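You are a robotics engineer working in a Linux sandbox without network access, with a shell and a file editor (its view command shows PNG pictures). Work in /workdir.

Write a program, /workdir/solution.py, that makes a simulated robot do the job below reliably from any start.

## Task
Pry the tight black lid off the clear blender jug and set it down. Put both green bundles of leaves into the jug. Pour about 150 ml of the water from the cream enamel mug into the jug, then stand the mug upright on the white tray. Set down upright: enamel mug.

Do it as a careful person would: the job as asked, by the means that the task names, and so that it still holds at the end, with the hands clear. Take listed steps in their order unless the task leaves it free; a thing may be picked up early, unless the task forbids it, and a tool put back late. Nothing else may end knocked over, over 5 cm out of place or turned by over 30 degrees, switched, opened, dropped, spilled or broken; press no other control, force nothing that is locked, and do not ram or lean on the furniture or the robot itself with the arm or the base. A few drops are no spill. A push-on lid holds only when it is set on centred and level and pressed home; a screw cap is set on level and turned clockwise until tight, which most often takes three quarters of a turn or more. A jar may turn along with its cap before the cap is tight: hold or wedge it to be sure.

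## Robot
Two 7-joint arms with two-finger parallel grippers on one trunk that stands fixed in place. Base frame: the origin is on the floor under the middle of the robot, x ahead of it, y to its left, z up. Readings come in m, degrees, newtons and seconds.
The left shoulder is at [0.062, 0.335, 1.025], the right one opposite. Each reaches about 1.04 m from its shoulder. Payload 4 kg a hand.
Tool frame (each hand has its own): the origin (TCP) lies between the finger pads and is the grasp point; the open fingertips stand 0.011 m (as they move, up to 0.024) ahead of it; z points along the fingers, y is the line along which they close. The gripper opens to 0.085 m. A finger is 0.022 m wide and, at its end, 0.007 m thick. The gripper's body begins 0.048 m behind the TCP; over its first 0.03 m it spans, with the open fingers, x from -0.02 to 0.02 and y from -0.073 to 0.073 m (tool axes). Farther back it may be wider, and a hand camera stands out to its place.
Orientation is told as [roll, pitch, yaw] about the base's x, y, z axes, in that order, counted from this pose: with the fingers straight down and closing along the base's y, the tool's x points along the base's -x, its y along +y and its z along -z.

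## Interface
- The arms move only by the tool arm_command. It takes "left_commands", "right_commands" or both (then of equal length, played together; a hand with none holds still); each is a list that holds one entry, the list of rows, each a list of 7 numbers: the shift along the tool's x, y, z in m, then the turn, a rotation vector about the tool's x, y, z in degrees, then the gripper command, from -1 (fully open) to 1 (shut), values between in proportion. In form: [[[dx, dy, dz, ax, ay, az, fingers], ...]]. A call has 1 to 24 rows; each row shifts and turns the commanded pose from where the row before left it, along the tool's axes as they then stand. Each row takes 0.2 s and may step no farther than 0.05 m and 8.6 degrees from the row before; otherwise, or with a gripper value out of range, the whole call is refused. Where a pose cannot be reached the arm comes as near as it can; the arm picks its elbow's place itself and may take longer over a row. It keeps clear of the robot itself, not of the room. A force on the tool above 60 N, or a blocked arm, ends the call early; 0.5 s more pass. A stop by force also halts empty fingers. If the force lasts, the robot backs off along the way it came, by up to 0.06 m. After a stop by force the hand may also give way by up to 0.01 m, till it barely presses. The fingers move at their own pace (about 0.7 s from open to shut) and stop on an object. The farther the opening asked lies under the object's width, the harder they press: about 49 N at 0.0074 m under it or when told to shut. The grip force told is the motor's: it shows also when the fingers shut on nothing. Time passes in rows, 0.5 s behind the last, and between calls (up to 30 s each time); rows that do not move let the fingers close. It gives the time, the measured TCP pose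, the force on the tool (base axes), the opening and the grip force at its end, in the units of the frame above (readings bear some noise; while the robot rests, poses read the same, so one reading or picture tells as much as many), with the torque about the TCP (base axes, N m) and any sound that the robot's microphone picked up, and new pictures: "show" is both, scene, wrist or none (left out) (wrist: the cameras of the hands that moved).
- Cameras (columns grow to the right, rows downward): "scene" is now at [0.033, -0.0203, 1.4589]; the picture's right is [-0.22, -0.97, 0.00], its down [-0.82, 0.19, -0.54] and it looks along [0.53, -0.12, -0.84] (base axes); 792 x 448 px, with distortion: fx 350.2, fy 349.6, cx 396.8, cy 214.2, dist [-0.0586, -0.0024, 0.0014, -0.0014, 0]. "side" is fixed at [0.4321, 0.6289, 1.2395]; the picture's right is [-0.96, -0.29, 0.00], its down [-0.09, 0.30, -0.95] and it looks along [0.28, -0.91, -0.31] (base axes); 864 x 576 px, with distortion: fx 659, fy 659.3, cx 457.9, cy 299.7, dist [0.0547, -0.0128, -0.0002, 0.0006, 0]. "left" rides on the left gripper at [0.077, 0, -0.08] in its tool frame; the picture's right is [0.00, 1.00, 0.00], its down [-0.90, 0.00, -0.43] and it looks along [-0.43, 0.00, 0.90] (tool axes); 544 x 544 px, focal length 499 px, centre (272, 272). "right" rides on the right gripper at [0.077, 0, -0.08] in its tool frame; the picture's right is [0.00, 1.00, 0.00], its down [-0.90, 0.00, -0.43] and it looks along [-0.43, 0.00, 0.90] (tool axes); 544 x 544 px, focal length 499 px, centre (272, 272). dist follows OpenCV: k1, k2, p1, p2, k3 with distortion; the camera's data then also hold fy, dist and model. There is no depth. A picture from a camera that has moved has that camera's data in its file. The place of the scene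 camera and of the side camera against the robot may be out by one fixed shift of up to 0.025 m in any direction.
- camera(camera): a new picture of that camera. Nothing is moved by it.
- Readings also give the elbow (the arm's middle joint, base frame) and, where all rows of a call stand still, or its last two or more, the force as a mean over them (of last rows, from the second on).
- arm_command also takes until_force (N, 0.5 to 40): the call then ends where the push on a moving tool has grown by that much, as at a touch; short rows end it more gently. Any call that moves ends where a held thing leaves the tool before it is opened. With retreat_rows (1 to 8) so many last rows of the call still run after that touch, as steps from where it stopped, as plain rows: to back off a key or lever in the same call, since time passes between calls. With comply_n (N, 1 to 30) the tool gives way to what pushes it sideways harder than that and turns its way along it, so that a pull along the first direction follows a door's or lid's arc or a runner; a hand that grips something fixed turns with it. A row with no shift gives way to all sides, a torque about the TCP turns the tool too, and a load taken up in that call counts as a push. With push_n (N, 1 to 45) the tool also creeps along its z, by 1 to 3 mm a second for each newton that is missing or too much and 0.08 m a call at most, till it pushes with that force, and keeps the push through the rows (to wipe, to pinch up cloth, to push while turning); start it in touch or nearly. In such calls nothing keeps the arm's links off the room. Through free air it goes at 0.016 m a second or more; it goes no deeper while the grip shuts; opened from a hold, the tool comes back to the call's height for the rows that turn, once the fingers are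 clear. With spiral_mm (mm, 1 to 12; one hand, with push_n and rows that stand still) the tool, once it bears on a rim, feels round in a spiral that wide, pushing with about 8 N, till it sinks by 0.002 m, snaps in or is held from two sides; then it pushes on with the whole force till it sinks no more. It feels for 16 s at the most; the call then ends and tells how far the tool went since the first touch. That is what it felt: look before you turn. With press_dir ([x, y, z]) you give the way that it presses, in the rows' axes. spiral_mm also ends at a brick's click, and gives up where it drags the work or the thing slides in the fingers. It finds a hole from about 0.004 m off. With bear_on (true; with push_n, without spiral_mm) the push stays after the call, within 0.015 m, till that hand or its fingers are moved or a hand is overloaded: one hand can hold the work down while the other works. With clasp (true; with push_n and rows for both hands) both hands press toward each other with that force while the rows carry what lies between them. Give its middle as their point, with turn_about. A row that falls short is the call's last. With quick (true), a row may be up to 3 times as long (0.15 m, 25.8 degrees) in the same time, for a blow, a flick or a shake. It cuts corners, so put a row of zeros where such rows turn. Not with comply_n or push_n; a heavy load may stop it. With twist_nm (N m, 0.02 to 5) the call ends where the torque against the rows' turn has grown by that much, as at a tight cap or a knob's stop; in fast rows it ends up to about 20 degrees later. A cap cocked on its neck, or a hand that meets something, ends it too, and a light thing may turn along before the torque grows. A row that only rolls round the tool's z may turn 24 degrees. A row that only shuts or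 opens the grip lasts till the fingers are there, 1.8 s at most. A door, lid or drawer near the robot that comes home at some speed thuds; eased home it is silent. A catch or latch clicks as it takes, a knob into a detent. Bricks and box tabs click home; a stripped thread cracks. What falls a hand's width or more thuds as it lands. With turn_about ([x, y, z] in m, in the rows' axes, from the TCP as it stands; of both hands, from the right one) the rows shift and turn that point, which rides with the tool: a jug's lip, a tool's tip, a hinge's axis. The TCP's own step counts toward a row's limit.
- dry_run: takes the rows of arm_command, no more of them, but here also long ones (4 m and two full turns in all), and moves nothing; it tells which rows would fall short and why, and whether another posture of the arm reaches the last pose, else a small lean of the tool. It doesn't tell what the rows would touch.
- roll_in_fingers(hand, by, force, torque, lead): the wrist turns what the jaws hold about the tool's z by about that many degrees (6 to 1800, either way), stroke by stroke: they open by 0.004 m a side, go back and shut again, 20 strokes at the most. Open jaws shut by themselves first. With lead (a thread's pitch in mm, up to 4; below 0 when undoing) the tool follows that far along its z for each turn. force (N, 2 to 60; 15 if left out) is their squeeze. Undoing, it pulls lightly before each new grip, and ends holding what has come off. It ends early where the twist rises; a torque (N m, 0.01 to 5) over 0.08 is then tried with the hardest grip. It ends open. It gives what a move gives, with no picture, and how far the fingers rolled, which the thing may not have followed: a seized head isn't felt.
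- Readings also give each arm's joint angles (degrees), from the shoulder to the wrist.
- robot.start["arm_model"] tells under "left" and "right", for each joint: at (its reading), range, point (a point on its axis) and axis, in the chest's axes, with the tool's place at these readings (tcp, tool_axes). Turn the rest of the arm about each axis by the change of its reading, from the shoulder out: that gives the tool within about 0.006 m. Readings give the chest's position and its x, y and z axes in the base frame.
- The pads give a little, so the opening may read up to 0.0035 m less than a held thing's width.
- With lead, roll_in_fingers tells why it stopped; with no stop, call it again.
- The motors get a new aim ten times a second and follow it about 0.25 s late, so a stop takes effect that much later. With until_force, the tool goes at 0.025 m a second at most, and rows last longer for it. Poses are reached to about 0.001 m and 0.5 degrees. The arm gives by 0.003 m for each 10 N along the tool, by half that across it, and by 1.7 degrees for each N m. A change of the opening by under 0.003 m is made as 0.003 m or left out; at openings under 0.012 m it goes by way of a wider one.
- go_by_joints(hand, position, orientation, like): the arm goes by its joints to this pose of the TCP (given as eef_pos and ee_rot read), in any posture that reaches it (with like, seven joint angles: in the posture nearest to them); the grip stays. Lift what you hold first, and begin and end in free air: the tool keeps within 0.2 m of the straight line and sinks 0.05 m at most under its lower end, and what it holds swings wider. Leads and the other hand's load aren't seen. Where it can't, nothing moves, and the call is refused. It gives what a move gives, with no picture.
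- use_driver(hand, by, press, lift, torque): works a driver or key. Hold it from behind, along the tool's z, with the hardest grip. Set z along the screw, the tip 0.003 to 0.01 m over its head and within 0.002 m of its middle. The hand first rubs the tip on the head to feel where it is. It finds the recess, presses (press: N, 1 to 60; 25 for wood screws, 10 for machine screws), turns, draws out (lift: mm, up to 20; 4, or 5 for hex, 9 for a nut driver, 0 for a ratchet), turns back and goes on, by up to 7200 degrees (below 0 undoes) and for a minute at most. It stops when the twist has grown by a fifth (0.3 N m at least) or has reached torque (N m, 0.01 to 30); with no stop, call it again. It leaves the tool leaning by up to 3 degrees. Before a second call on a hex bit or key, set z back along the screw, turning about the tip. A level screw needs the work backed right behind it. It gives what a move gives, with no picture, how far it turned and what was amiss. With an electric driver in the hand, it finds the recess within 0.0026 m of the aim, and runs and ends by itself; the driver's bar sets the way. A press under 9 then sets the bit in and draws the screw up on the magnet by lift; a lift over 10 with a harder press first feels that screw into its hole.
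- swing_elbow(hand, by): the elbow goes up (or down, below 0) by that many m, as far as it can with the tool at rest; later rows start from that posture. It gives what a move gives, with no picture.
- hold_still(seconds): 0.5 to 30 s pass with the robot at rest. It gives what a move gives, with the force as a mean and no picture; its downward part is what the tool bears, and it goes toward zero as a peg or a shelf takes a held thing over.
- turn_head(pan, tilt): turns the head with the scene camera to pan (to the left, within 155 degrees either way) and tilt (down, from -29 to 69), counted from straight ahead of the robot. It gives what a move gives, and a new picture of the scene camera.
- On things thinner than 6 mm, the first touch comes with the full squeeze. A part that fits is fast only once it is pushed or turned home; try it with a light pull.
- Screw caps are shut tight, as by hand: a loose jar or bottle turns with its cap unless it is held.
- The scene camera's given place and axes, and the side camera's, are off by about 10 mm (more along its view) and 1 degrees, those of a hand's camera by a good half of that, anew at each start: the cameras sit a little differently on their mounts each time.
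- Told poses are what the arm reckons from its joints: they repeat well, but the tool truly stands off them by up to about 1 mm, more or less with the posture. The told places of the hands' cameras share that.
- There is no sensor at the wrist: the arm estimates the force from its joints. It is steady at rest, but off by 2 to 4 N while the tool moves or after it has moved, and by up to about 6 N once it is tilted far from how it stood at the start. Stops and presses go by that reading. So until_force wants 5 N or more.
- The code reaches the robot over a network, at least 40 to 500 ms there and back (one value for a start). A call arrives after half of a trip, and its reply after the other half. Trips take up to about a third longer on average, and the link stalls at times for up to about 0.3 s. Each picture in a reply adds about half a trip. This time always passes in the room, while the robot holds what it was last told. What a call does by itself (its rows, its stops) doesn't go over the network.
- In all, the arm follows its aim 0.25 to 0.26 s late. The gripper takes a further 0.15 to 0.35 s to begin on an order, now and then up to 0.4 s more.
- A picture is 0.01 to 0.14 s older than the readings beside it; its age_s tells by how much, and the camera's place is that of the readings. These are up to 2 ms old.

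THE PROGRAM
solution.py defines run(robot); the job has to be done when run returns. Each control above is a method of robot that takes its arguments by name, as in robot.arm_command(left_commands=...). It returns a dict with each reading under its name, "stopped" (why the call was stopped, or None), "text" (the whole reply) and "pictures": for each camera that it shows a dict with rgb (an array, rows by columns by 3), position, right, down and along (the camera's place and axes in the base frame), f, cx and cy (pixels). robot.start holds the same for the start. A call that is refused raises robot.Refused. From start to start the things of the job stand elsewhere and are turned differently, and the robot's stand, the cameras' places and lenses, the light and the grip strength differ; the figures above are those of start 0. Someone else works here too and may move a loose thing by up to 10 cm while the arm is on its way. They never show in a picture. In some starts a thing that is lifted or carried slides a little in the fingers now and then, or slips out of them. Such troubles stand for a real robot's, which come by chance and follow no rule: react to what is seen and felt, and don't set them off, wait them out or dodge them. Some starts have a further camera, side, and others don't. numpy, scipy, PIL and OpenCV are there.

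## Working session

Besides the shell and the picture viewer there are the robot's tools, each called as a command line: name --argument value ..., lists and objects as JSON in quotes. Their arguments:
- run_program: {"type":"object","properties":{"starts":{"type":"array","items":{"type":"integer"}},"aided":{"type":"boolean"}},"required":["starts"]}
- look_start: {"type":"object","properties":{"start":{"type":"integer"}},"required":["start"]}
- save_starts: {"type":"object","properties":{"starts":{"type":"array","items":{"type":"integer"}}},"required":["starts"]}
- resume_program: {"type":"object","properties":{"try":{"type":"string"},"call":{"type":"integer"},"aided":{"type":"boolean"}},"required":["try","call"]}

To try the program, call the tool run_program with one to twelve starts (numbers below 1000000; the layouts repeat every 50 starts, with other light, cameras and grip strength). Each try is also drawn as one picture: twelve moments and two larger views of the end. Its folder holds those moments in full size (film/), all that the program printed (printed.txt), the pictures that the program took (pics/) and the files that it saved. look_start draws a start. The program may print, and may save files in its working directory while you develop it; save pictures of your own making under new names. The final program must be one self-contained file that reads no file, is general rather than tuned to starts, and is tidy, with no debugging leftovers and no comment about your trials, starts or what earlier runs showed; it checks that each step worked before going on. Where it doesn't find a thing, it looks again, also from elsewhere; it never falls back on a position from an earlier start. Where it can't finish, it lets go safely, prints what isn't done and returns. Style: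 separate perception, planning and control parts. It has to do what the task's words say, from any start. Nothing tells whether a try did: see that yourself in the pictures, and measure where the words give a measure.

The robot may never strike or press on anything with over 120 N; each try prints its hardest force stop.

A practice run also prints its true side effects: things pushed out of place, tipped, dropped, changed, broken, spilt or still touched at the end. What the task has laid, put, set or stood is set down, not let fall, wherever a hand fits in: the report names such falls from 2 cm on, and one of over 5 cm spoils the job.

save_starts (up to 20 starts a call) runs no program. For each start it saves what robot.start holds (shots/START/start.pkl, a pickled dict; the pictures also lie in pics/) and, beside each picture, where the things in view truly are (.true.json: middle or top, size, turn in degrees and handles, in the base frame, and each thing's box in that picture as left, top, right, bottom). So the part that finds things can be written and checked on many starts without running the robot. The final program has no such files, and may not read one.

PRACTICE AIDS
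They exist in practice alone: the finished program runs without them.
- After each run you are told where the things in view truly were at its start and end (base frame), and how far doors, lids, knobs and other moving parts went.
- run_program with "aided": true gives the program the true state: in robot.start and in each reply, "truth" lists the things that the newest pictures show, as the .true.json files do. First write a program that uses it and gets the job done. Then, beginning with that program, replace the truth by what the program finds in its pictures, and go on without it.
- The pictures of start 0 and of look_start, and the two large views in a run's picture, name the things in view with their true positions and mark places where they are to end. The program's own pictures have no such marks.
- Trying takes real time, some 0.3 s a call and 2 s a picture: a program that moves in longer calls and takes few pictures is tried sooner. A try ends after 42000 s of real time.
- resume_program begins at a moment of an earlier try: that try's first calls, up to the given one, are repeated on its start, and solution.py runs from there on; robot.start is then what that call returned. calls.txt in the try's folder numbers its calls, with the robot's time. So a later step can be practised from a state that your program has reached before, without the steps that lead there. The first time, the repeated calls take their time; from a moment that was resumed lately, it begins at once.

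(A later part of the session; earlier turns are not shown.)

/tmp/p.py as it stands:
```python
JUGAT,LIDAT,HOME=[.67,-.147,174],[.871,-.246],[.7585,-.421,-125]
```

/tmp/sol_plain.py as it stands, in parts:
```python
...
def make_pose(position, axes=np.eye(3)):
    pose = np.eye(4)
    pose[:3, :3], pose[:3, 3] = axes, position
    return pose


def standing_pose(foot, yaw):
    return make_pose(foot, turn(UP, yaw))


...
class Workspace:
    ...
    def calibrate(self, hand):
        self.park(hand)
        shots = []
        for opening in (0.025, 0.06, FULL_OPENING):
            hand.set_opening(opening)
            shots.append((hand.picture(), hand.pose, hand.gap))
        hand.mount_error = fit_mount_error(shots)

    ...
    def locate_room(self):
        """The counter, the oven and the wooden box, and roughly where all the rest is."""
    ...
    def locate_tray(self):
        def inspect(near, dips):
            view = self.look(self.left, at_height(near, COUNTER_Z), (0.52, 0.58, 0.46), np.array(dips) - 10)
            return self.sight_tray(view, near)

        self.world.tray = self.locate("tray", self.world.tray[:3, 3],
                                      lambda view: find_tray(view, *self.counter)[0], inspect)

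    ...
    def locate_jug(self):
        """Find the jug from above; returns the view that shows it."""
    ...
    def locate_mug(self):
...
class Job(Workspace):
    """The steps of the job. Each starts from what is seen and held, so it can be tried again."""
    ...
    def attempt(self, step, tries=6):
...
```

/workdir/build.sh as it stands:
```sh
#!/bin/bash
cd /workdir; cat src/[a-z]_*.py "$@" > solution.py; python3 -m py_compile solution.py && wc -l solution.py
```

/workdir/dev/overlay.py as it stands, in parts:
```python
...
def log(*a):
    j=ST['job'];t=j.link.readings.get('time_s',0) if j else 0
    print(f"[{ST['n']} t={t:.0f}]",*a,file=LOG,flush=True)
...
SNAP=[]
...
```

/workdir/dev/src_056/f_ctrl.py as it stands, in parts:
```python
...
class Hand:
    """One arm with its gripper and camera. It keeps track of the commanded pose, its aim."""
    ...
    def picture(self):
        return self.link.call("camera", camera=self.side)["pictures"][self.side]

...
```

```bash
cd /workdir && wc -l src/*.py && cat src/h_job.py
```

```text
    84 src/a_head.py
    98 src/b_geom.py
   430 src/c_perc.py
   308 src/d_plan.py
   487 src/e_task.py
   220 src/f_ctrl.py
   318 src/g_base.py
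   501 src/h_job.py
  2446 total


# ======================================================================================
# The job
# ======================================================================================

class Job(Workspace):
    """The steps of the job. Each starts from what is seen and held, so it can be tried again."""

    def __init__(self, robot):
        super().__init__(robot)
        self.moved_from = None         # where the jug stood, once the robot has moved it
        self.loaded = 0                # bundles in the jug
        self.water_at_start = None

    @property
    def home(self):
        return self.world.jug if self.moved_from is None else self.moved_from

    def survey(self):
        for hand in (self.right, self.left):
            self.calibrate(hand)
        self.locate_room()
        self.locate_mug()
        self.locate_tray()
        self.locate_bundles()

    @staticmethod
    def confirm(name, found, expected, tolerance=0.012):
        """How far a thing is seen off its expected place, if that is little enough to go on."""
        if found is None or distance_2d(found, expected) > tolerance:
            raise Failed(f"the {name} is not where it was")
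        return at_height(found - expected, 0)

    def confirm_jug(self, hand):
        near = self.world.jug[:3, 3]
        return self.confirm("jug", self.sight_jug(hand.view(), near, 0.03, faint=True), near)

    def confirm_watched_jug(self):
        if self.watcher:
            foot = self.watch[2]
            self.confirm("jug", self.sight_jug(self.watcher.view(), foot, 0.03, faint=True), foot, 0.007)

    # ---- moving the jug ----

    @staticmethod
    def carry_plans(world, hand, targets, others=()):
        grips, opening = ((knob_grips(world.seated_lid), KNOB_OPENING) if world.lid_on
                          else (rim_grips(world.jug), RIM_OPENING))
        solids = world.solids("jug") + BODY + list(others)
        for target in targets:
            yield from search(hand.arm, hand.joints, carry_options(world, grips, opening, target),
                              hand_balls(opening), solids)

    def carrier(self, world, targets):
        """The hand that can carry the jug to one of the targets, if any. The knob is the right one's."""
        hands = (self.right,) if world.lid_on else (self.right, self.left)
        return first(hand for hand in hands if first(self.carry_plans(world, hand, targets)))

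    def carry_jug(self, hand, targets):
        """Carry the jug low over the counter: by the knob while the lid is on, else by the rim."""
        world = self.world
        opening, width = (KNOB_OPENING, 2 * KNOB_R) if world.lid_on else (RIM_OPENING, JUG.wall)
        self.park(self.other(hand))
        hand.set_opening(KNOB_OPENING)
        plan = self.travel(hand, self.carry_plans(world, hand, targets, self.other_arm(hand)), "the jug")
        hover, grip, raised, *onward, _, _ = plan.keys
        offset = self.confirm_jug(hand)
        world.jug, hand.way_out = shifted(world.jug, offset), hover
        hand.set_opening(opening)
        hand.move(shifted(hover, offset))
        hand.feel_way(shifted(grip, offset))
        hand.shut_on("jug", world.jug, width)
        self.moved_from = self.home
        self.link.sounds.clear()
        try:
            for key in (shifted(raised, offset), *onward):
                hand.move(key, step=0.008, turn_step=4)
                if world.lid_on and self.link.heard("pop"):
                    break
        finally:
            world.jug = world.settled(hand.pose @ hand.held)
            popped = world.lid_on and self.link.heard("pop")
            if not popped and hand.grips_something:
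                hand.lower_to_touch((hand.aim @ hand.held)[2, 3] - world.jug[2, 3])
            hand.way_out = backed_off(hand.pose, 0.07)
        if popped:
            return self.lift_lid()
        hand.let_go(opening)
        self.stand_aside(self.left)
        self.locate_jug()

    def carry_to_first(self, places, suits):
        """Carry the jug to the first of the places that it can be taken to and that suits."""
        for place in itertools.islice(places, 40):
            hand = self.carrier(self.world, [place])
            if hand and suits(place):
                return self.carry_jug(hand, [place])
        raise NoWay("there is no place to take the jug to")

    def carrier_home(self, place):
        """The hand that could carry the open jug home from this place, if any."""
        return self.carrier(replace(self.world, jug=place, lid_on=False), near_home(self.home))

    def workable(self, place):
        """Whether all that is left to do can be done with the jug here, and it can go home."""
        world = replace(self.world, jug=place)
        opened = replace(world, lid_on=False)
        stays = place is self.world.jug and not world.lid_on
        return bool((not world.lid_on or first(self.pry_plans(world)))
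                    and (stays or self.is_home(place) or self.carrier_home(place))
                    and (self.loaded == 2 or self.bundle_hand(opened))
                    and first(self.mug_plans(opened)))

    def bring_jug(self):
        """Move the jug to where the left hand can work on it, unless it stands there."""
        if not self.workable(self.world.jug):
            self.carry_to_first(work_places(self.world, self.left.arm.shoulder), self.workable)

    def is_home(self, pose):
        distance, angle = separation(pose, self.home)
        return distance < 0.025 and angle < 22

    def return_jug(self):
        if self.moved_from is None:
            return
        self.stand_aside(self.left)
        self.locate_jug()
        if not self.is_home(self.world.jug):
            if not self.carrier_home(self.world.jug):
                self.carry_to_first(stopovers(self.world, self.home), self.carrier_home)
            self.carry_jug(self.carrier_home(self.world.jug) or self.right, near_home(self.home))
        if not self.is_home(self.world.jug):
            raise Failed("the jug is not back in its place")

    # ---- the lid ----

    def pry_plans(self, world):
        """Plans for the left hand on the jug's handle; their detail is some for the right on the knob."""
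        left, right = self.left, self.right
        holds = search(left.arm, left.joints, approach(handle_grips(world.jug), 0.07),
                       hand_balls(HANDLE_OPENING), world.solids("jug handle") + BODY)
        for hold in itertools.islice(holds, 12):
            solids = world.solids("jug lid", "jug inside") + BODY + left.arm.solids(hold.last, HANDLE_OPENING)
            pulls = search(right.arm, right.joints, lid_pries(world.seated_lid), hand_balls(KNOB_OPENING), solids)
            pulls = list(itertools.islice(pulls, 6))
            if pulls:
                yield replace(hold, detail=pulls)

    def pry_lid(self):
        """Hold the jug down by its handle and lever the lid off by its knob."""
        left, right, world = self.left, self.right, self.world
        if world.lid_on:
            self.stand_aside(left)
            self.locate_jug()
            self.bring_jug()
        if not world.lid_on:
            return
        self.stand_aside(right)
        left.set_opening(HANDLE_OPENING)
        right.set_opening(KNOB_OPENING)
        hold = self.travel(left, self.pry_plans(world), "the jug's handle")
        pull = self.travel(right, iter(hold.detail), "the lid")
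        left.way_out, right.way_out = hold.keys[0], pull.keys[0]
        left.feel_way(shifted(hold.keys[1], self.confirm_jug(right)))
        left.shut_on("handle", world.jug, 2 * JUG.bar_r)
        offset = self.confirm_jug(right)
        world.jug = shifted(world.jug, offset)
        right.move(shifted(pull.keys[0], offset))
        right.feel_way(shifted(pull.keys[1], offset))
        right.shut_on("jug", world.jug, 2 * KNOB_R)
        if not right.pull_toward(shifted(pull.keys[2], offset), 48):
            raise Failed("the lid did not come off")
        self.lift_lid()

    def lift_lid(self):
        """Raise the lid that has come loose, and let go of the jug."""
        left, right, world = self.left, self.right, self.world
        world.lid_on, right.way_out = False, None
        right.load, right.held = "lid", shifted(right.held, JUG.height * right.held[:3, 2])
        rise = world.seated_lid[2, 3] + 0.03 - (right.aim @ right.held)[2, 3]
        right.move(shifted(right.aim, max(rise, 0.005) * UP), step=0.006)
        if left.load:
            left.let_go(HANDLE_OPENING)
            left.draw_back()

    def take_loose_lid(self):
        hand, world = self.right, self.world
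        hand.set_opening(KNOB_OPENING)
        hover, grip, raised = self.reach(hand, lid_lifts(world.lid), "the lid", ("lid",)).keys
        place, clarity = find_lid(hand.view(), world.lid[:3, 3], (0.03, 0.03))
        offset = self.confirm("lid", place if clarity > FAINT_LID else None, world.lid[:3, 3])
        hand.way_out = hover
        hand.move(shifted(hover, offset))
        hand.feel_way(shifted(grip, offset))
        hand.shut_on("lid", shifted(world.lid, offset), 2 * KNOB_R)
        hand.way_out, world.lid = None, None
        hand.move(shifted(raised, offset), step=0.006)

    def set_lid_down(self):
        hand, world = self.right, self.world
        if hand.load != "lid":
            self.stand_aside(self.left)
            with suppress(Missing):
                self.locate_lid()
                if not lies_well(world, self.home):
                    self.take_loose_lid()
        if hand.load == "lid":
            options = placing_options(hand.aim, hand.held, lid_places(world, self.home)[:150],
                                      (0, -30, 30, -60, 60))
            plan = self.reach(hand, options, "a place for the lid", from_here=True)
            hand.move(*plan.keys[1:3], step=0.015, turn_step=4)
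            hand.set_down(plan.keys[3])
            world.lid, hand.way_out = make_pose(plan.detail), plan.keys[-1]
            hand.let_go(KNOB_OPENING)
            hand.draw_back()
            self.confirm("lid", find_lid(hand.view(), plan.detail, (0.03, 0.03))[0], plan.detail)
        self.watch_jug(hand)

    # ---- the bundles ----

    def bundle_plans(self, world, hand, others=()):
        """Plans for taking a bundle in a way that lets it be put into the jug."""
        options = [option for bundle in world.bundles for option in fitting_grips(world, bundle)]
        insertable = {}
        for plan in search(hand.arm, hand.joints, options, hand_balls(BUNDLE_OPENING),
                           world.solids("bundles") + BODY + list(others)):
            held = plan.detail[1]
            slant = tuple(held[:3, 0].round(1))
            if slant not in insertable:
                insertable[slant] = first(self.insertion_plans(world, hand, held, others))
            if insertable[slant]:
                yield plan

    @staticmethod
    def insertion_plans(world, hand, held, others):
        return search(hand.arm, hand.joints, insertion_options(world, held), hand_balls(BUNDLE_OPENING),
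                      world.solids("jug inside") + BODY + list(others))

    def bundle_hand(self, world):
        """The hand that can put a bundle into the jug, if either can."""
        return first(hand for hand in (self.left, self.right) if first(self.bundle_plans(world, hand)))

    def take_bundle(self, hand):
        world = self.world
        hand.set_opening(BUNDLE_OPENING)
        plan = self.make_way(hand, partial(self.bundle_plans, world, hand), "a bundle")
        (bundle, held), (hover, grip, raised) = plan.detail, plan.keys
        world.bundles.sort(key=lambda pose: pose is not bundle)
        if not bundle_lies_at(hand.view(), bundle):
            raise Failed("the bundle is not where it was")
        hand.way_out = hover
        hand.feel_way(grip)
        hand.close_gently(0.0413, 0.03)
        hand.take("bundle", hand.pose @ held)
        hand.way_out, world.bundles = None, world.bundles[1:]
        hand.move(shifted(grip, 0.03 * UP), step=0.006)
        hand.tighten()
        hand.move(raised, step=0.012)

    def insert_bundle(self, hand):
        planner = partial(self.insertion_plans, self.world, hand, hand.held)
        above, deep = self.make_way(hand, planner, "the jug's mouth").keys
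        hand.tighten()
        self.confirm_watched_jug()
        hand.way_out = above
        hand.move(deep, step=0.005, until_force=6)
        if above[2, 3] - hand.aim[2, 3] < 0.06:
            raise Failed("the bundle did not go in")
        hand.let_go(BUNDLE_OPENING)
        self.link.wait(0.5)
        hand.draw_back()

    def bundle_lies_about(self):
        with suppress(Missing):
            self.locate_bundles()
            return True
        return False

    def load_bundle(self):
        world = self.world
        if not self.watcher:
            self.watch_jug(self.right)
        self.locate_bundles()
        self.bring_jug()
        hand = self.bundle_hand(world) or self.left
        self.watch_jug(self.other(hand))
        before = len(world.low_leaves)
        self.take_bundle(hand)
        self.insert_bundle(hand)
        self.watch = None
        self.watch_jug(self.right)
        if len(world.low_leaves) < before + 400 and (not self.loaded or self.bundle_lies_about()):
            raise Failed("the bundle is not in the jug")
        self.loaded += 1

    # ---- the water ----

    def mug_plans(self, world, others=()):
        """Plans for taking the mug in a way that lets it be poured from and stood on the tray."""
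        arm, fingers = self.left.arm, hand_balls(FULL_OPENING)
        solids = world.solids("mug", "bundles") + BODY + list(others)
        for plan in itertools.islice(search(arm, self.left.joints, mug_grips(world.mug), fingers,
                                            solids + handle_solids(MUG, world.mug)), 12):
            held, start = np.linalg.inv(plan.keys[1]) @ world.mug, shifted(plan.keys[1], 0.02 * UP)
            balls = np.vstack([fingers, carried(MUG_BALLS, held)])
            pour = first(search(arm, plan.last, pour_options(world, start, held, 80), balls, solids, True))
            placing = pour and first(search(arm, pour.last, self.mug_placings(world, pour.keys[-1], held),
                                            balls, solids, True))
            if placing:
                yield replace(plan, cost=plan.cost + pour.cost + placing.cost / 2)

    def mug_placings(self, world, start, held):
        return placing_options(start, held, mug_places(world, self.home)[::2], (0, 30, -30, 60, -60, 90))

    def take_mug(self):
        def planner(others):
            return sorted(itertools.islice(self.mug_plans(world, others), 6), key=lambda plan: plan.cost)

        hand, world = self.left, self.world
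        hand.set_opening(FULL_OPENING)
        hover, grip = self.make_way(hand, planner, "the mug").keys
        hand.way_out = hover
        hand.settle(hover)
        foot, clarity = find_rim(hand.view(), MUG, world.mug[:3, 3], (0.03, 0.03))
        offset = self.confirm("mug", foot if clarity > 0.3 else None, world.mug[:3, 3])
        hand.move(shifted(hover, offset))
        hand.feel_way(shifted(grip, offset))
        hand.shut_on("mug", shifted(world.mug, offset), 0.078, press=0.007)
        hand.way_out, world.mug = None, None
        hand.move(shifted(hand.aim, 0.02 * UP), step=0.005)

    def measure_water(self):
        """How much is in the held mug, once it has come to rest; also notes how the mug now sits."""
        hand = self.left
        for _ in range(3):
            self.link.wait(2.0)
            mug, amount, clear = read_held_mug(hand.view(), hand.pose @ hand.held)
            if clear:
                hand.held = np.linalg.inv(hand.pose) @ mug
                return amount
        raise Failed("the water's level does not show")

    def confirm_jug_under_mug(self, came_from):
        """Check that the jug is still there; if the mug hides it, take the mug back a little for that."""
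        try:
            self.confirm_watched_jug()
        except Failed:
            over = self.left.aim
            self.left.move(densify(np.array([over, came_from]), 0.02, 4)[:11][-1], step=0.015, turn_step=3)
            self.confirm_watched_jug()
            self.left.move(over, step=0.015, turn_step=3)
            self.link.wait(1.0)

    def tip_mug(self, pour, amount, tilt):
        """Tip the mug, wait and right it. Tipped too slowly, the water would creep down its wall."""
        hand, brim = self.left, max(tilt_keeping(amount) - 8, 4)
        if MUG.height - np.linalg.inv(hand.held)[2, 3] < 0.01:
            raise Failed("the mug has slid too far in the fingers")
        try:
            hand.move(*map(pour.tool_pose, [*np.arange(0, brim, 4), *np.arange(brim, tilt, 2.0), tilt]))
            self.link.wait(2.5)
        finally:
            hand.move(*map(pour.tool_pose, np.linspace(tilt_of(hand.pose @ hand.held), 0, 16)))

    def pour_down_to(self, to_keep):
        """Pour in rounds, reading the level in the mug after each; returns what is left in it."""
        hand, lag = self.left, POUR_LAG
        options = pour_options(self.world, hand.aim, hand.held, tilt_keeping(to_keep) + lag + 2)
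        plan = self.reach(hand, options, "pour", from_here=True)
        hand.move(*plan.keys[1:3], step=0.015, turn_step=3)
        amount = self.measure_water()
        for reserve in (0.5 * WATER_TOLERANCE, 0, 0):
            pour, tilt = replace(plan.detail, held=hand.held), tilt_keeping(to_keep + reserve) + lag
            self.confirm_jug_under_mug(plan.keys[1])
            self.tip_mug(pour, amount, tilt)
            amount = self.measure_water()
            if amount < to_keep + WATER_TOLERANCE:
                return amount
            reached = min(tilt, tilt_of(pour.tool_pose(tilt) @ hand.held))
            lag = np.clip(reached - tilt_keeping(amount), 0, 2 * POUR_LAG)
        raise Failed("too little water ran out")

    def pour_water(self):
        self.watch_jug(self.right)
        self.locate_mug()
        self.bring_jug()
        self.watch_jug(self.right)
        self.take_mug()
        amount = self.measure_water()
        self.water_at_start = self.water_at_start or amount
        to_keep = max(self.water_at_start - WATER_ML, 0)
        if amount > to_keep + WATER_TOLERANCE:
            amount = self.pour_down_to(to_keep)
        print(f"Poured about {self.water_at_start - amount:.0f} ml.")

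    def tray_has_moved(self):
        """Look at the tray with the free hand, and take over its place if that is a new one."""
        middle = self.world.tray[:3, 3]
        with suppress(NoWay):
            tray = self.sight_tray(self.look(self.right, middle, (0.55, 0.62, 0.48), (45, 55, 38), 45), middle)
            if tray is not None and distance_2d(tray[:3, 3], middle) > 0.015:
                self.world.tray = tray
                return True
        return False

    def mug_is_on_tray(self):
        self.locate_mug()
        return self.world.inside_tray(self.world.mug[:3, 3]) > MUG.foot_r

    def stand_mug(self):
        hand, world = self.left, self.world
        if hand.load != "mug":
            self.locate_tray()
            if self.mug_is_on_tray():
                return
            self.take_mug()
        for _ in range(2):
            plan = self.reach(hand, self.mug_placings(world, hand.aim, hand.held), "the tray", from_here=True)
            hand.move(*plan.keys[1:3], step=0.015, turn_step=3)
            if not self.tray_has_moved():
                break
        hand.set_down(plan.keys[3])
        world.mug, hand.way_out = world.settled(hand.pose @ hand.held), backed_off(hand.pose, 0.07)
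        hand.let_go(FULL_OPENING)
        if not self.mug_is_on_tray():
            raise Failed("the mug is not on the tray")

    # ---- when something goes wrong ----

    def put_back(self, hand):
        """Set what the hand holds down where it was taken from, or on the spot if it hangs low."""
        hand.draw_back()
        over, thing = shifted(hand.origin, 0.05 * UP), (hand.aim @ hand.held)[:3, 3]
        if hand.load == "bundle":
            self.reach(hand, [Option([over])], "where it took the bundle")
        elif thing[2] < CARRY_Z - 0.02:
            return hand.lower_to_touch(thing[2] - self.world.on_surface(thing)[2])
        else:
            level = max(over[2, 3], hand.aim[2, 3])
            hand.move(*(make_pose(at_height(pose[:3, 3], level), pose[:3, :3]) for pose in (hand.aim, over)),
                      over, step=0.015, turn_step=3)
        hand.lower_to_touch(0.05)

    def empty_hand(self, hand):
        """Leave the hand empty and clear of things, and note where its load has got to."""
        world = self.world
        if hand.load in ("bundle", "mug", "lid") and hand.grips_something:
            with suppress(Slipped):
                self.put_back(hand)
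        if hand.load in ("bundle", "mug", "lid"):
            pose = world.settled(hand.pose @ hand.held)
            if hand.load == "bundle":
                world.bundles = [shifted(pose, BUNDLE_R * UP), *world.bundles]
            else:
                setattr(world, hand.load, pose)
            if hand.way_out is None and hand.pose[2, 3] < 1.02:
                hand.way_out = backed_off(hand.pose, 0.07)
        if hand.load or hand.grips_something:
            hand.let_go(hand.gap + (0.012 if hand.load == "bundle" else 0.022))
        hand.draw_back()

    def recover(self):
        self.watch = None
        self.link.wait(0.5)
        for hand in (self.right, self.left):
            for _ in range(2):
                with suppress(Failed):
                    self.empty_hand(hand)
                    break

    def attempt(self, step, tries=6):
        self.setbacks = []
        for _ in range(tries):
            try:
                step()
                return True
            except Exception as trouble:
                print(f"{step.__name__}: {trouble}")
                self.setbacks += [self.left.bound_for, self.right.bound_for]
                self.recover()
        return False

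    def clear_hands(self):
        for hand in (self.left, self.right):
            self.park(hand)


def run(robot):
    job = Job(robot)
    steps = [("find the things", job.survey),
             ("pry the lid off", job.pry_lid),
             ("set the lid down", job.set_lid_down),
             ("put the first bundle in", job.load_bundle),
             ("put the second bundle in", job.load_bundle),
             ("pour the water", job.pour_water),
             ("stand the mug on the tray", job.stand_mug)]
    undone = [name for name, _ in itertools.dropwhile(lambda step: job.attempt(step[1]), steps)]
    undone += [name for name, step in (("put the jug back in its place", job.return_jug),
                                       ("take the hands clear", job.clear_hands)) if not job.attempt(step)]
    print("Not done: " + "; ".join(undone) if undone else "All done.")
```

```bash
cd /workdir && cat > dev/exp_pour.py <<'EOF'
def run(robot):
    job=Job(robot); w=job.world; w.lid_on=False
    for hand in (job.right, job.left): job.calibrate(hand)
    job.locate_room(); w.bundles=[]; w.jug=standing_pose(np.array(JUGAT[:2]+[.76]),JUGAT[2]); job.loaded=2
    job.locate_mug(); job.locate_tray(); job.locate_jug()
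    w.lid=make_pose(np.array(LIDAT+[.76])); job.moved_from=None if HOME is None else standing_pose(np.array(HOME[:2]+[.76]),HOME[2])
    _move=Hand.move
    def move(self,*keys,**k):
        try: return _move(self,*keys,**k)
        finally:
            if self.load=='mug' and len(keys)>10:
                log('   q',self.joints,'off',(self.pose-keys[-1])[:3,3]);job.right.picture()
    Hand.move=move
    job.attempt(job.pour_water); job.attempt(job.stand_mug); job.attempt(job.return_jug); job.attempt(job.clear_hands)
    pickle.dump(REC,open('rec.pkl','wb'));pickle.dump(SNAP,open('snap.pkl','wb'))
EOF
echo 'JUGAT,LIDAT,HOME=[.67,-.147,174],[.871,-.246],[.7585,-.421,-125]' > /tmp/p.py
./build.sh dev/overlay.py dev/exp_pour.py /tmp/p.py; ls runs | tail -8; grep -n "def picture" -A8 src/f_ctrl.py; sed -n 440,487p src/e_task.py
```

```text
2573 solution.py
060_start44
060_start45
060_start46
060_start47
060_start48
060_start49
061_start47
062_start47
75:    def picture(self):
76-        return self.link.call("camera", camera=self.side)["pictures"][self.side]
77-
78-    def view(self):
79-        return View(self.picture(), self.mount_error)
80-
81-    def send(self, steps, openings, **options):
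82-        """Play rows of a step and an opening. Returns whether a touch that was asked for ended them."""
83-        fingers = np.clip(1 - 2 * np.broadcast_to(openings, len(steps)) / FULL_OPENING, -1, 1)
@dataclass
class Pour:
    """Tipping the mug toward an azimuth, with its lip kept close over a point of the jug's mouth."""
    point: np.ndarray
    azimuth: float
    mug_yaw: float
    held: np.ndarray

    def tool_pose(self, tilt):
        toward = heading(self.azimuth)
        tipping = turn(np.cross(UP, toward), tilt)
        drop = min(MUG.height * np.cos(np.radians(tilt)), 0.04 / np.tan(np.radians(max(tilt, 1))))
        foot = self.point + drop * UP - tipping @ (MUG.rim_r * toward + MUG.height * UP)
        return make_pose(foot, tipping @ turn(UP, self.mug_yaw)) @ np.linalg.inv(self.held)


def pour_spot(world, azimuth):
    """(cost, point) for the lip in the jug's mouth, when pouring toward this azimuth.

    Leaves that stand out of the jug lead water astray or make it splash, so the stream keeps beside them."""
    leaves = transform(world.jug, world.leaves[world.leaves[:, 2] > JUG.height + 0.004])
    mouth, toward, spots = world.jug[:3, 3] + JUG.height * UP, heading(azimuth), []
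    for aside in ticks(0, 0.03, 0.006):
        point = mouth + LIP_PAST_AXIS * toward + aside * heading(azimuth + 90)
        stream = Rod(*(at_height(point + reach * toward, 0) for reach in (-0.04, 0.008)), 0)
        room = stream.distance(leaves * [1, 1, 0]).min(initial=1)
        spots.append((4 * shortfall(room, 0.018) ** 2 + 12 * abs(aside) + 0.5 * (aside / 0.03) ** 2, point))
    return min(spots, key=lambda spot: spot[0])


def pour_options(world, start, held, tilt):
    """Carry the mug from the tool's pose start to over the jug, tip it by tilt and right it.

    The water best runs over the lip well away from the fingers."""
    mug, options = start @ held, []
    handle = azimuth_of(mug[:3, 0]) - azimuth_of(np.cross(UP, start[:3, 1]))
    for azimuth, lip in itertools.product(range(-105, 31, 15), (0, 25, -25, 45, -45, 65, -65, 90, -90)):
        if abs(wrap(lip - handle)) < 50:
            continue
        cost, spot = pour_spot(world, azimuth + lip)
        spot = spot + 0.01 * (lip / 90) ** 2 * heading(azimuth)
        for height in (0.004, 0.012, 0.02, 0.03, 0.04, 0.052, 0.07):
            pour = Pour(spot + height * UP, azimuth + lip, azimuth + handle, held)
            keys = [pour.tool_pose(angle) for angle in (0, 25, 50, max(tilt, 51))]
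            raised = make_pose(at_height(start[:3, 3], max(start[2, 3], keys[0][2, 3])), start[:3, :3])
            options.append(Option([start, raised, *keys, keys[1], keys[0]],
                                  cost + 30 * height + (lip / 90) ** 2, pour))
    return options
```

resume_program --try "060_start47" --call 154

```text
start 47: the program ran to its end; ended at 654 s after 108 calls; force stops 0; side effects: none; picture: runs/063_start47/film.png
truly, at the start (base frame, m): blender jug middle [0.745, -0.44, 0.853], turned -125.0 degrees; pandan bundle middle [0.944, -0.051, 0.787], turned 71.0 degrees; pandan bundle middle [0.888, -0.03, 0.783], turned 79.0 degrees; enamel cup middle [0.684, 0.255, 0.805], turned 0.0 degrees; draining tray top [0.814, -0.008, 0.764], turned 72.0 degrees
truly, at the end (base frame, m): blender jug middle [0.741, -0.437, 0.853], turned -129.0 degrees; pandan bundle middle [0.765, -0.393, 0.895], turned -146.0 degrees; pandan bundle middle [0.753, -0.43, 0.844], turned -160.0 degrees; enamel cup middle [0.901, -0.021, 0.809], turned -23.0 degrees; draining tray top [0.814, -0.008, 0.764], turned 72.0 degrees; oven heat dial middle [0.635, -1.028, 1.03], turned to 0.0 degrees (shut 0.0, open 270.0)
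truly, parts that move: blender rotor turns from 0 (shut) to 360 (open) degrees: -0.1 at the start, -3.4 to -0.1 on the way, -3.4 at the end; oven door turns from 0 (shut) to 88 (open) degrees: 0 at the start, 0 to 0 on the way, 0 at the end; oven heat dial turns from 0 (shut) to 270 (open) degrees: 0 at the start, 0 to 0 on the way, 0 at the end; waffle maker socket switch turns from -7 (shut) to 7 (open) degrees: -7 at the start, -7 to -7 on the way, -7 at the end; oven socket switch turns from -7 (shut) to 7 (open) degrees: 7 at the start, 7 to 7 on the way, 7 at the end; sideboard top drawer slides from 0 (shut) to 280 (open) mm: 0 at the start, 0 to 0 on the way, 0 at the end; far sideboard door turns from 0 (shut) to 92 (open) degrees: 0 at the start, 0 to 0 on the way, 0 at the end; waffle maker lid turns from 0 (shut) to 95 (open) degrees: -0 at the start, -0 to -0 on the way, -0 at the end
[70] Poured about 143 ml.
```

View /workdir/runs/063_start47/film.png

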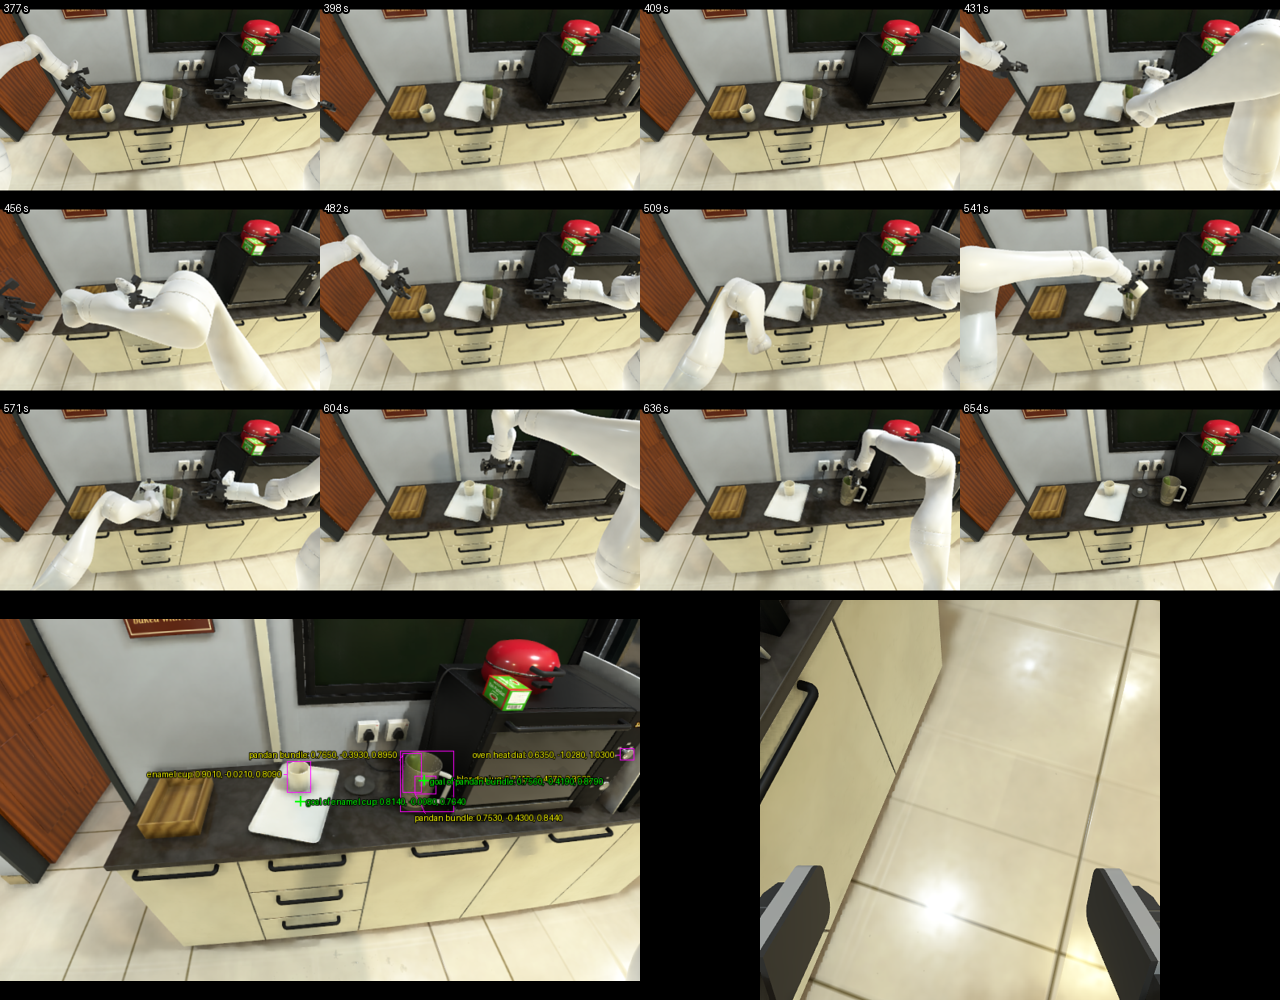

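```bash
cd /workdir && grep -v "^\S* \S*      [lr] " runs/063_start47/log.txt | cut -c1-220 | sed -n 1,90p; ls runs/063_start47/pics | head -80
```

```text
[3 t=388]   travel [right, rest] -> plan c=0.29 [P(0.240,-0.900,1.080 x@-72 z@-72/45)] q=[-73.  13.  -0. 102.  -2.  19.   2.] None cpu 0.4
[11 t=402]   travel [left, rest] -> plan c=0.29 [P(0.240,0.900,1.080 x@72 z@72/45)] q=[-73.  13.  -0. 102.  -2.  19.   2.] None cpu 0.0
[18 t=409]    find_counter_front [view18] -> 0.58
[18 t=409]    find_oven_side [view18, 0.58, -0.55] -> -0.504
[18 t=409]    find_tray [view18, [0.8, 0.096], [0.21, 0.58]] -> [[  0.826    0.0045 -17.    ], 0.482]
[18 t=409]    find_box [view18, [0.8, 0.4], [0.15, 0.3]] -> [[0.812 0.413 0.   ], 0.2359]
[18 t=409]    spot_mug [view18, [0.8, 0.096], [0.21, 0.58]] -> [[0.685 0.266], 0.7174]
[18 t=409]    find_rim [view18, JUG, [0.8   0.096 0.76 ]] -> [[ 0.6844 -0.1334  0.76  ], 0.3496]
[18 t=409]    find_bundles [view18, [0.8   0.096 0.785], [0.21, 0.58]] -> []
[21 t=423]   travel [right, a place to look from] -> plan c=0.47 [P(0.532,-0.174,1.127 x@-15 z@-15/33)] q=[  45.    5.    0.  113.   68.   51. -100.] None cpu 0.6
[22 t=423]    find_counter_front [view22] -> 0.574
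[23 t=426]   travel [right, a place to look from] -> plan c=0.45 [P(0.608,-0.270,1.132 x@-30 z@-30/4)] q=[  38.   24.    0.  121.  107.   74. -147.] None cpu 0.0
[24 t=426]    find_oven_side [view24, 0.574, -0.504] -> -0.526
[25 t=431]   travel [left, a place to look from] -> plan c=0.12 [P(0.653,0.413,1.142 x@0 z@0/48)] q=[-12.  12.  -0.  89. -13.  38.  20.] None cpu 0.0
[26 t=431]    find_box [view26, [0.812 0.413 0.   ], [0.06, 0.06]] -> [[ 0.807  0.409 -1.   ], 0.3749]
[27 t=433]   travel [left, a place to look from] -> plan c=0.34 [P(0.626,0.282,1.063 x@-15 z@-15/64)] q=[ 1. 18. -0. 88. -8. 49. 17.] None cpu 0.0
[28 t=433]    find_rim [view28, MUG, [0.685 0.266 0.76 ]] -> [[0.6695 0.253  0.76  ], 0.8448]
[28 t=433]    find_handle [MUG, [[view28, [0.6695 0.253  0.76  ]]]] -> [0, 0.7199]
[29 t=436]   travel [left, a place to look from] -> plan c=0.06 [P(0.697,0.079,1.152 x@-30 z@-30/54)] q=[18. 27. -0. 63. -8. 54. 14.] None cpu 0.0
[30 t=436]    find_tray [view30, [0.826  0.0045 0.764 ], [0.12, 0.12]] -> [[  0.8115  -0.0095 -18.3   ], 0.7502]
[31 t=442]   travel [right, a place to look from] -> plan c=0.24 [P(0.621,-0.119,1.123 x@-30 z@-30/64)] q=[ 32.  30.   0.  58.  24.  80. -64.] None cpu 0.0
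[32 t=442]    find_rim [view32, JUG, [ 0.67  -0.147  0.76 ]] -> [[ 0.6681 -0.1456  0.76  ], 0.6626]
[32 t=442]    find_handle [JUG, [[view32, [ 0.6681 -0.1456  0.76  ]]]] -> [-6, 0.1124]
[33 t=446]   travel [right, a place to look from] -> plan c=0.58 [P(0.477,-0.094,1.059 x@-15 z@-15/28)] q=[  63.   16.    0.  118.   76.   62. -128.] None cpu 0.0
[34 t=446]    find_handle [JUG, [[view32, [ 0.6681 -0.1456  0.76  ]], [view34, [ 0.6681 -0.1456  0.76  ]]]] -> [173, 0.2956]
[35 t=450]   travel [right, a place to look from] -> plan c=0.25 [P(0.528,-0.006,1.059 x@-45 z@-45/28)] q=[  62.   44.    0.   68.   57.   93. -117.] None cpu 0.0
[36 t=450]    find_handle [JUG, [[view32, [ 0.6681 -0.1456  0.76  ]], [view34, [ 0.6681 -0.1456  0.76  ]], [view36, [ 0.6681 -0.1456  0.76  ]]]] -> [174, 0.9322]
[36 t=450] == pour_water
[37 t=456]   travel [left, a place to wait] -> plan c=0.06 [P(0.420,0.400,1.120 x@-45 z@-45/50)] q=[-44.   0.   1. 106. -41.  77. 100.] None cpu 0.0
[38 t=460]   travel [right, a place to look from] -> plan c=0.15 [P(0.619,-0.117,1.123 x@-30 z@-30/64)] q=[ 33.  30.   0.  59.  24.  80. -64.] None cpu 0.0
[39 t=460]    find_rim [view39, JUG, [ 0.6681 -0.1456  0.76  ]] -> [[ 0.6685 -0.1454  0.76  ], 0.6558]
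[39 t=460]    find_handle [JUG, [[view39, [ 0.6685 -0.1454  0.76  ]]]] -> [-6, 0.1185]
[40 t=464]   travel [right, a place to look from] -> plan c=0.45 [P(0.519,0.004,1.097 x@-45 z@-45/24)] q=[  64.   45.   -0.   64.   61.   99. -115.] None cpu 0.0
[41 t=464]    find_rim [view41, JUG, [ 0.6685 -0.1454  0.76  ]] -> [[ 0.6673 -0.1433  0.76  ], 0.5045]
[43 t=474]   travel [right, a place to look from] -> plan c=0.69 [P(0.519,-0.295,1.097 x@45 z@45/24)] q=[-33.  11.   0. 123. 100. -66. -51.] None cpu 0.0
[44 t=474]    find_rim [view44, JUG, [ 0.6685 -0.1454  0.76  ]] -> [[ 0.6667 -0.1475  0.76  ], 0.4212]
[44 t=474]    find_leaves [[view39, view41, view44], P(0.668,-0.145,0.760 x@174 z@0/-90)] -> arr(6569, 3)
[45 t=478]   travel [left, a place to look from] -> plan c=0.49 [P(0.655,0.307,1.003 x@-75 z@-75/64)] q=[-11.  39.   0.  64. -27.  76.  93.] None cpu 0.0
[46 t=478]    find_rim [view46, MUG, [0.6695 0.253  0.76  ]] -> [[0.6694 0.2523 0.76  ], 0.841]
[46 t=478]    find_handle [MUG, [[view46, [0.6694 0.2523 0.76  ]]]] -> [1, 0.6659]
[46 t=478]   workable [P(0.668,-0.145,0.760 x@174 z@0/-90)] -> True cpu 1.8
[46 t=478] == take_mug
[50 t=504]   travel [left, the mug] -> plan c=4.11 [P(0.591,0.218,0.839 x@24 z@24/15), P(0.666,0.251,0.817 x@24 z@24/15)] q=[ 42.  60.   0. 123. -64. -76.  -4.] None cpu 0.7
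[51 t=504]    find_rim [view51, MUG, [0.6694 0.2523 0.76  ]] -> [[0.6699 0.2543 0.76  ], 0.751]
[57 t=516]    read_held_mug [view57, P(0.669,0.255,0.780 x@1 z@9/-90)] -> [P(0.672,0.255,0.781 x@1 z@89/-90), 199.1, True]
[57 t=516]   measure_water [] -> 199.1 cpu 2.5
[57 t=516]   reach pour plan c=2.57 [P(0.667,0.253,0.837 x@24 z@24/15), P(0.667,0.253,1.041 x@24 z@24/15), P(0.628,-0.149,1.041 x@-1 z@0/15), P(0.621,-0.156,1.054 x@27 z@-8/32), P(0.620,-0.156,1.030 x@33 z@-26/44), P(0.6
[61 t=532]    read_held_mug [view61, P(0.634,-0.150,0.985 x@-22 z@-154/-90)] -> [P(0.635,-0.150,0.981 x@-22 z@-179/-88), 199.6, True]
[61 t=532]   measure_water [] -> 199.6 cpu 2.6
[62 t=532]    find_rim [view62, JUG, [ 0.6667 -0.1475  0.76  ]] -> [[ 0.667  -0.1442  0.76  ], 0.2904]
[62 t=532] == tip_mug
[64 t=543]    q [  10.3   44.1  -47.9   73.7 -143.1  -32.6   87.4] off [-0.0002 -0.      0.001 ]
[67 t=551]    q [ 59.1  45.2  -2.2  81.4 -85.4 -57.7  56.8] off [-0.0004 -0.0007  0.0006]
[70 t=554]    read_held_mug [view70, P(0.633,-0.149,0.986 x@-23 z@-151/-90)] -> [P(0.634,-0.149,0.986 x@-23 z@-161/-90), 56.39, True]
[70 t=554]   measure_water [] -> 56.39 cpu 2.4
[70 t=554] PRINT Poured about 143 ml.
[70 t=554] == stand_mug
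[70 t=554]   reach the tray plan c=1.24 [P(0.628,-0.149,1.046 x@-1 z@0/17), P(0.628,-0.149,1.046 x@-1 z@0/17), P(0.884,-0.016,1.046 x@-1 z@0/17), P(0.884,-0.016,0.837 x@-1 z@0/17), P(0.817,-0.016,0.857 x@-1 z@0/17)] q=[ 
[72 t=564]   travel [right, a place to look from] -> plan c=0.63 [P(0.567,-0.254,1.050 x@45 z@45/24)] q=[-22.  19.   0. 123.  88. -58. -42.] None cpu 0.0
[73 t=564]    find_tray [view73, [ 0.8115 -0.0095  0.764 ], [0.12, 0.12]] -> [[  0.8085  -0.0095 -18.5   ], 0.6007]
[81 t=585]   travel [left, a place to look from] -> plan c=0.89 [P(0.818,0.024,0.995 x@-30 z@-30/54)] q=[19. 50. -0. 48. -8. 45. 14.] None cpu 0.8
[82 t=585]    find_rim [view82, MUG, [ 0.8883 -0.0166  0.764 ]] -> [[ 0.8868 -0.0179  0.764 ], 0.6474]
[82 t=585]    find_handle [MUG, [[view82, [ 0.8868 -0.0179  0.764 ]]]] -> [41, 0.05923]
[82 t=585] == return_jug
[83 t=591]   travel [left, a place to wait] -> plan c=0.45 [P(0.420,0.400,1.120 x@-45 z@-45/50)] q=[-44.   0.   1. 106. -41.  77. 100.] None cpu 0.0
[85 t=599]   travel [right, a place to look from] -> plan c=0.65 [P(0.612,-0.145,1.123 x@0 z@0/64)] q=[ 24.  19.   0.  75.  12.  62. -27.] None cpu 0.0
[86 t=599]    find_rim [view86, JUG, [ 0.6685 -0.1454  0.76  ]] -> [[ 0.6677 -0.1464  0.76  ], 0.6165]
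[86 t=599]    find_handle [JUG, [[view86, [ 0.6677 -0.1464  0.76  ]]]] -> [-9, 0.1448]
[86 t=599] == carry_jug
[88 t=608]   travel [left, rest] -> plan c=0.24 [P(0.240,0.900,1.080 x@72 z@72/45)] q=[-73.  13.  -0. 102.  -2.  19.   2.] None cpu 0.0
[90 t=612]   travel [right, the jug] -> plan c=1.61 [P(0.644,-0.087,1.019 x@15 z@-29/83), P(0.652,-0.091,0.950 x@15 z@-29/83), P(0.652,-0.091,0.974 x@15 z@-29/83), P(0.671,-0.242,0.974 x@46 z@2/83), P(0.702,-0.404,0.974 
[91 t=612]    find_rim [view91, JUG, [ 0.6677 -0.1464  0.76  ]] -> [[ 0.6683 -0.1464  0.76  ], 0.4154]
[104 t=644]   travel [right, a place to look from] -> plan c=0.48 [P(0.704,-0.432,1.123 x@15 z@15/64)] q=[-15.  31.  -0.  57. -14.  70.  32.] None cpu 0.0
[105 t=644]    find_rim [view105, JUG, [ 0.7586 -0.4171  0.76  ]] -> [[ 0.7542 -0.4183  0.76  ], 0.7967]
[105 t=644]    find_handle [JUG, [[view105, [ 0.7542 -0.4183  0.76  ]]]] -> [-129, 0.7284]
[108 t=654]   travel [right, rest] -> plan c=0.21 [P(0.240,-0.900,1.080 x@-72 z@-72/45)] q=[-73.  13.  -0. 102.  -2.  19.   2.] None cpu 0.6
192_left.json
192_left.png
197_right.json
197_right.png
199_right.json
199_right.png
201_right.json
201_right.png
206_left.json
206_left.png
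208_left.json
208_left.png
210_left.json
210_left.png
211_scene.json
211_scene.png
215_right.json
215_right.png
217_right.json
217_right.png
219_left.json
219_left.png
222_left.json
222_left.png
224_left.json
224_left.png
226_right.json
226_right.png
228_right.json
228_right.png
230_right.json
230_right.png
234_right.json
234_right.png
236_right.json
236_right.png
239_right.json
239_right.png
241_left.json
241_left.png
247_left.json
247_left.png
254_left.json
254_left.png
258_left.json
258_left.png
259_right.json
259_right.png
263_right.json
263_right.png
266_right.json
266_right.png
268_left.json
268_left.png
271_right.json
271_right.png
281_left.json
281_left.png
285_right.json
285_right.png
291_right.json
291_right.png
306_right.json
306_right.png
```

```bash
cd /workdir && ./build.sh && timeout 570 python3 dev/mock.py 'range(30)' 2>&1 | tail -45 | cut -c1-200
```

```text
2446 solution.py
0 T375 cpu25 r carry(.59,-.24 .20/120) l dip60 roll0 top74 l dip60 roll0 top74 out20 mug dip30 q1=65 pour lip45 h30 r carry(.60,-.44 .20/120)
1 T320 cpu22 l dip60 roll10 top66 l dip60 roll0 top74 out0 mug dip15 q1=8 pour lip-45 h40
2 T380 cpu23 r carry(.64,-.30 .29/20) l dip60f roll0 top74 l dip60f roll0 top74 out20 mug dip15 q1=63 pour lip45 h30 r carry(.86,-.49 .29/20)
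3 T304 cpu15 l dip75f roll10 top74 l dip60 roll0 top74 out0 mug dip15 q1=45 pour lip-90 h40
4 T296 cpu14 l dip75 roll10 top74 l dip60 roll10 top74 out50 mug dip30 q1=55 pour lip-90 h52
5 T314 cpu23 l dip75f roll0 top74 l dip60 roll0 top74 out20 mug dip15 q1=51 pour lip45 h40
6 T398 cpu27 r carry(.79,-.15 TRAY .35/40) l dip60 roll10 top66 l dip60 roll10 top74 out50 mug dip30 q1=48 pour lip65 h70 r carry(.67,-.47 .34/40)
7 T360 cpu30 r carry(.59,-.25 .15/80) l dip60 roll0 top74 l dip45 roll0 top74 out35 mug dip45 q1=32 pour lip-45 h52 r carry(.60,-.40 .15/80)
8 T387 cpu22 r carry(.64,-.34 .13/40) l dip60 roll20 top66 l dip45f roll30 top82 out0 mug dip15 q1=65 pour lip45 h30 r carry(.73,-.43 .13/40)
9 T319 cpu26 l dip75f roll0 top74 l dip60f roll0 top74 out0 mug dip30 q1=46 pour lip65 h40
10 T296 cpu23 l dip75f roll0 top74 l dip60 roll0 top74 out50 mug dip30 q1=12 pour lip-45 h70
11 T315 cpu20 l dip75f roll10 top74 l dip60f roll0 top82 out35 mug dip15 q1=50 pour lip65 h52
12 T369 cpu28 r carry(.60,-.24 .25/0) l dip60f roll10 top66 l dip60f roll0 top74 out0 mug dip15 q1=3 pour lip-45 h40 r carry(.74,-.44 .24/0)
13 T426 cpu31 r carry(.59,-.35 .07/100) l dip60f roll10 top66 l dip60f roll10 top74 out0 mug dip15 q1=68 pour lip45 h40 r carry(.65,-.39 .07/100)
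14 T400 cpu25 r carry(.67,-.13 .24/80) l dip75f roll30 top66 r dip60 roll0 top58 out0 mug dip30 q1=44 pour lip45 h30 r carry(.80,-.33 .24/80)
15 T380 cpu29 r carry(.60,-.21 .12/80) l dip60 roll10 top66 l dip60 roll0 top74 out0 mug dip30 q1=21 pour lip-45 h30 r carry(.70,-.27 .12/80)
16 T366 cpu24 r carry(.59,-.26 TRAY .27/80) l dip60f roll0 top74 l dip60f roll0 top74 out50 mug dip15 q1=40 pour lip45 h52 r carry(.69,-.51 .27/80)
17 T335 cpu25 l dip60 roll10 top66 l dip60 roll30 top82 out20 mug dip30 q1=55 pour lip65 h40
18 T460 cpu47 r carry(.80,.03 .44/40) l dip60 roll10 top66 l dip60 roll10 top82 out50 mug dip15 q1=45 pour lip45 h52 r carry(.76,-.41 .44/40)
19 T373 cpu21 l dip75f roll10 top74 l dip60 roll0 top74 out20 mug dip15 q1=53 pour lip-90 h70
20 T367 cpu25 r carry(.59,-.24 .15/120) l dip60f roll10 top66 l dip60 roll10 top74 out50 mug dip30 q1=16 pour lip-45 h52 r carry(.68,-.36 .15/120)
21 T398 cpu27 r carry(.59,-.28 .16/80) l dip45 roll10 top42 l dip60 roll30 top82 out20 mug dip15 q1=51 pour lip45 h30 r carry(.60,-.44 .16/80)
22 T377 cpu26 r carry(.59,-.33 .07/80) l dip60 roll0 top74 l dip60 roll0 top74 out50 mug dip15 q1=76 pour lip45 h70 r carry(.60,-.39 .06/80)
23 T371 cpu26 r carry(.64,-.19 .18/100) l dip60f roll10 top66 l dip60 roll0 top74 out20 mug dip15 q1=60 pour lip45 h40 r carry(.81,-.23 .17/100)
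24 T317 cpu26 l dip45 roll10 top42 l dip60 roll30 top82 out50 mug dip30 q1=19 pour lip-45 h52
25 T337 cpu22 l dip75f roll10 top74 l dip60 roll0 top74 out0 mug dip30 q1=52 pour lip65 h40
26 T352 cpu24 l dip75 roll20 top66 l dip60 roll10 top74 out20 mug dip15 q1=53 pour lip65 h30
27 T463 cpu50 r carry(.75,.01 .43/40) l dip60 roll10 top74 l dip60 roll0 top74 out50 mug dip15 q1=50 pour lip25 h52 r carry(.80,.01 .05/20) r carry(.79,-.41 .42/20)
28 T382 cpu29 r carry(.62,-.21 .16/120) l dip60 roll10 top66 l dip60 roll20 top82 out50 mug dip15 q1=0 pour lip-45 h52 r carry(.61,-.37 .16/120)
29 T332 cpu23 l dip90 roll10 top82 l dip60 roll10 top74 out0 mug dip15 q1=64 pour lip65 h30
```

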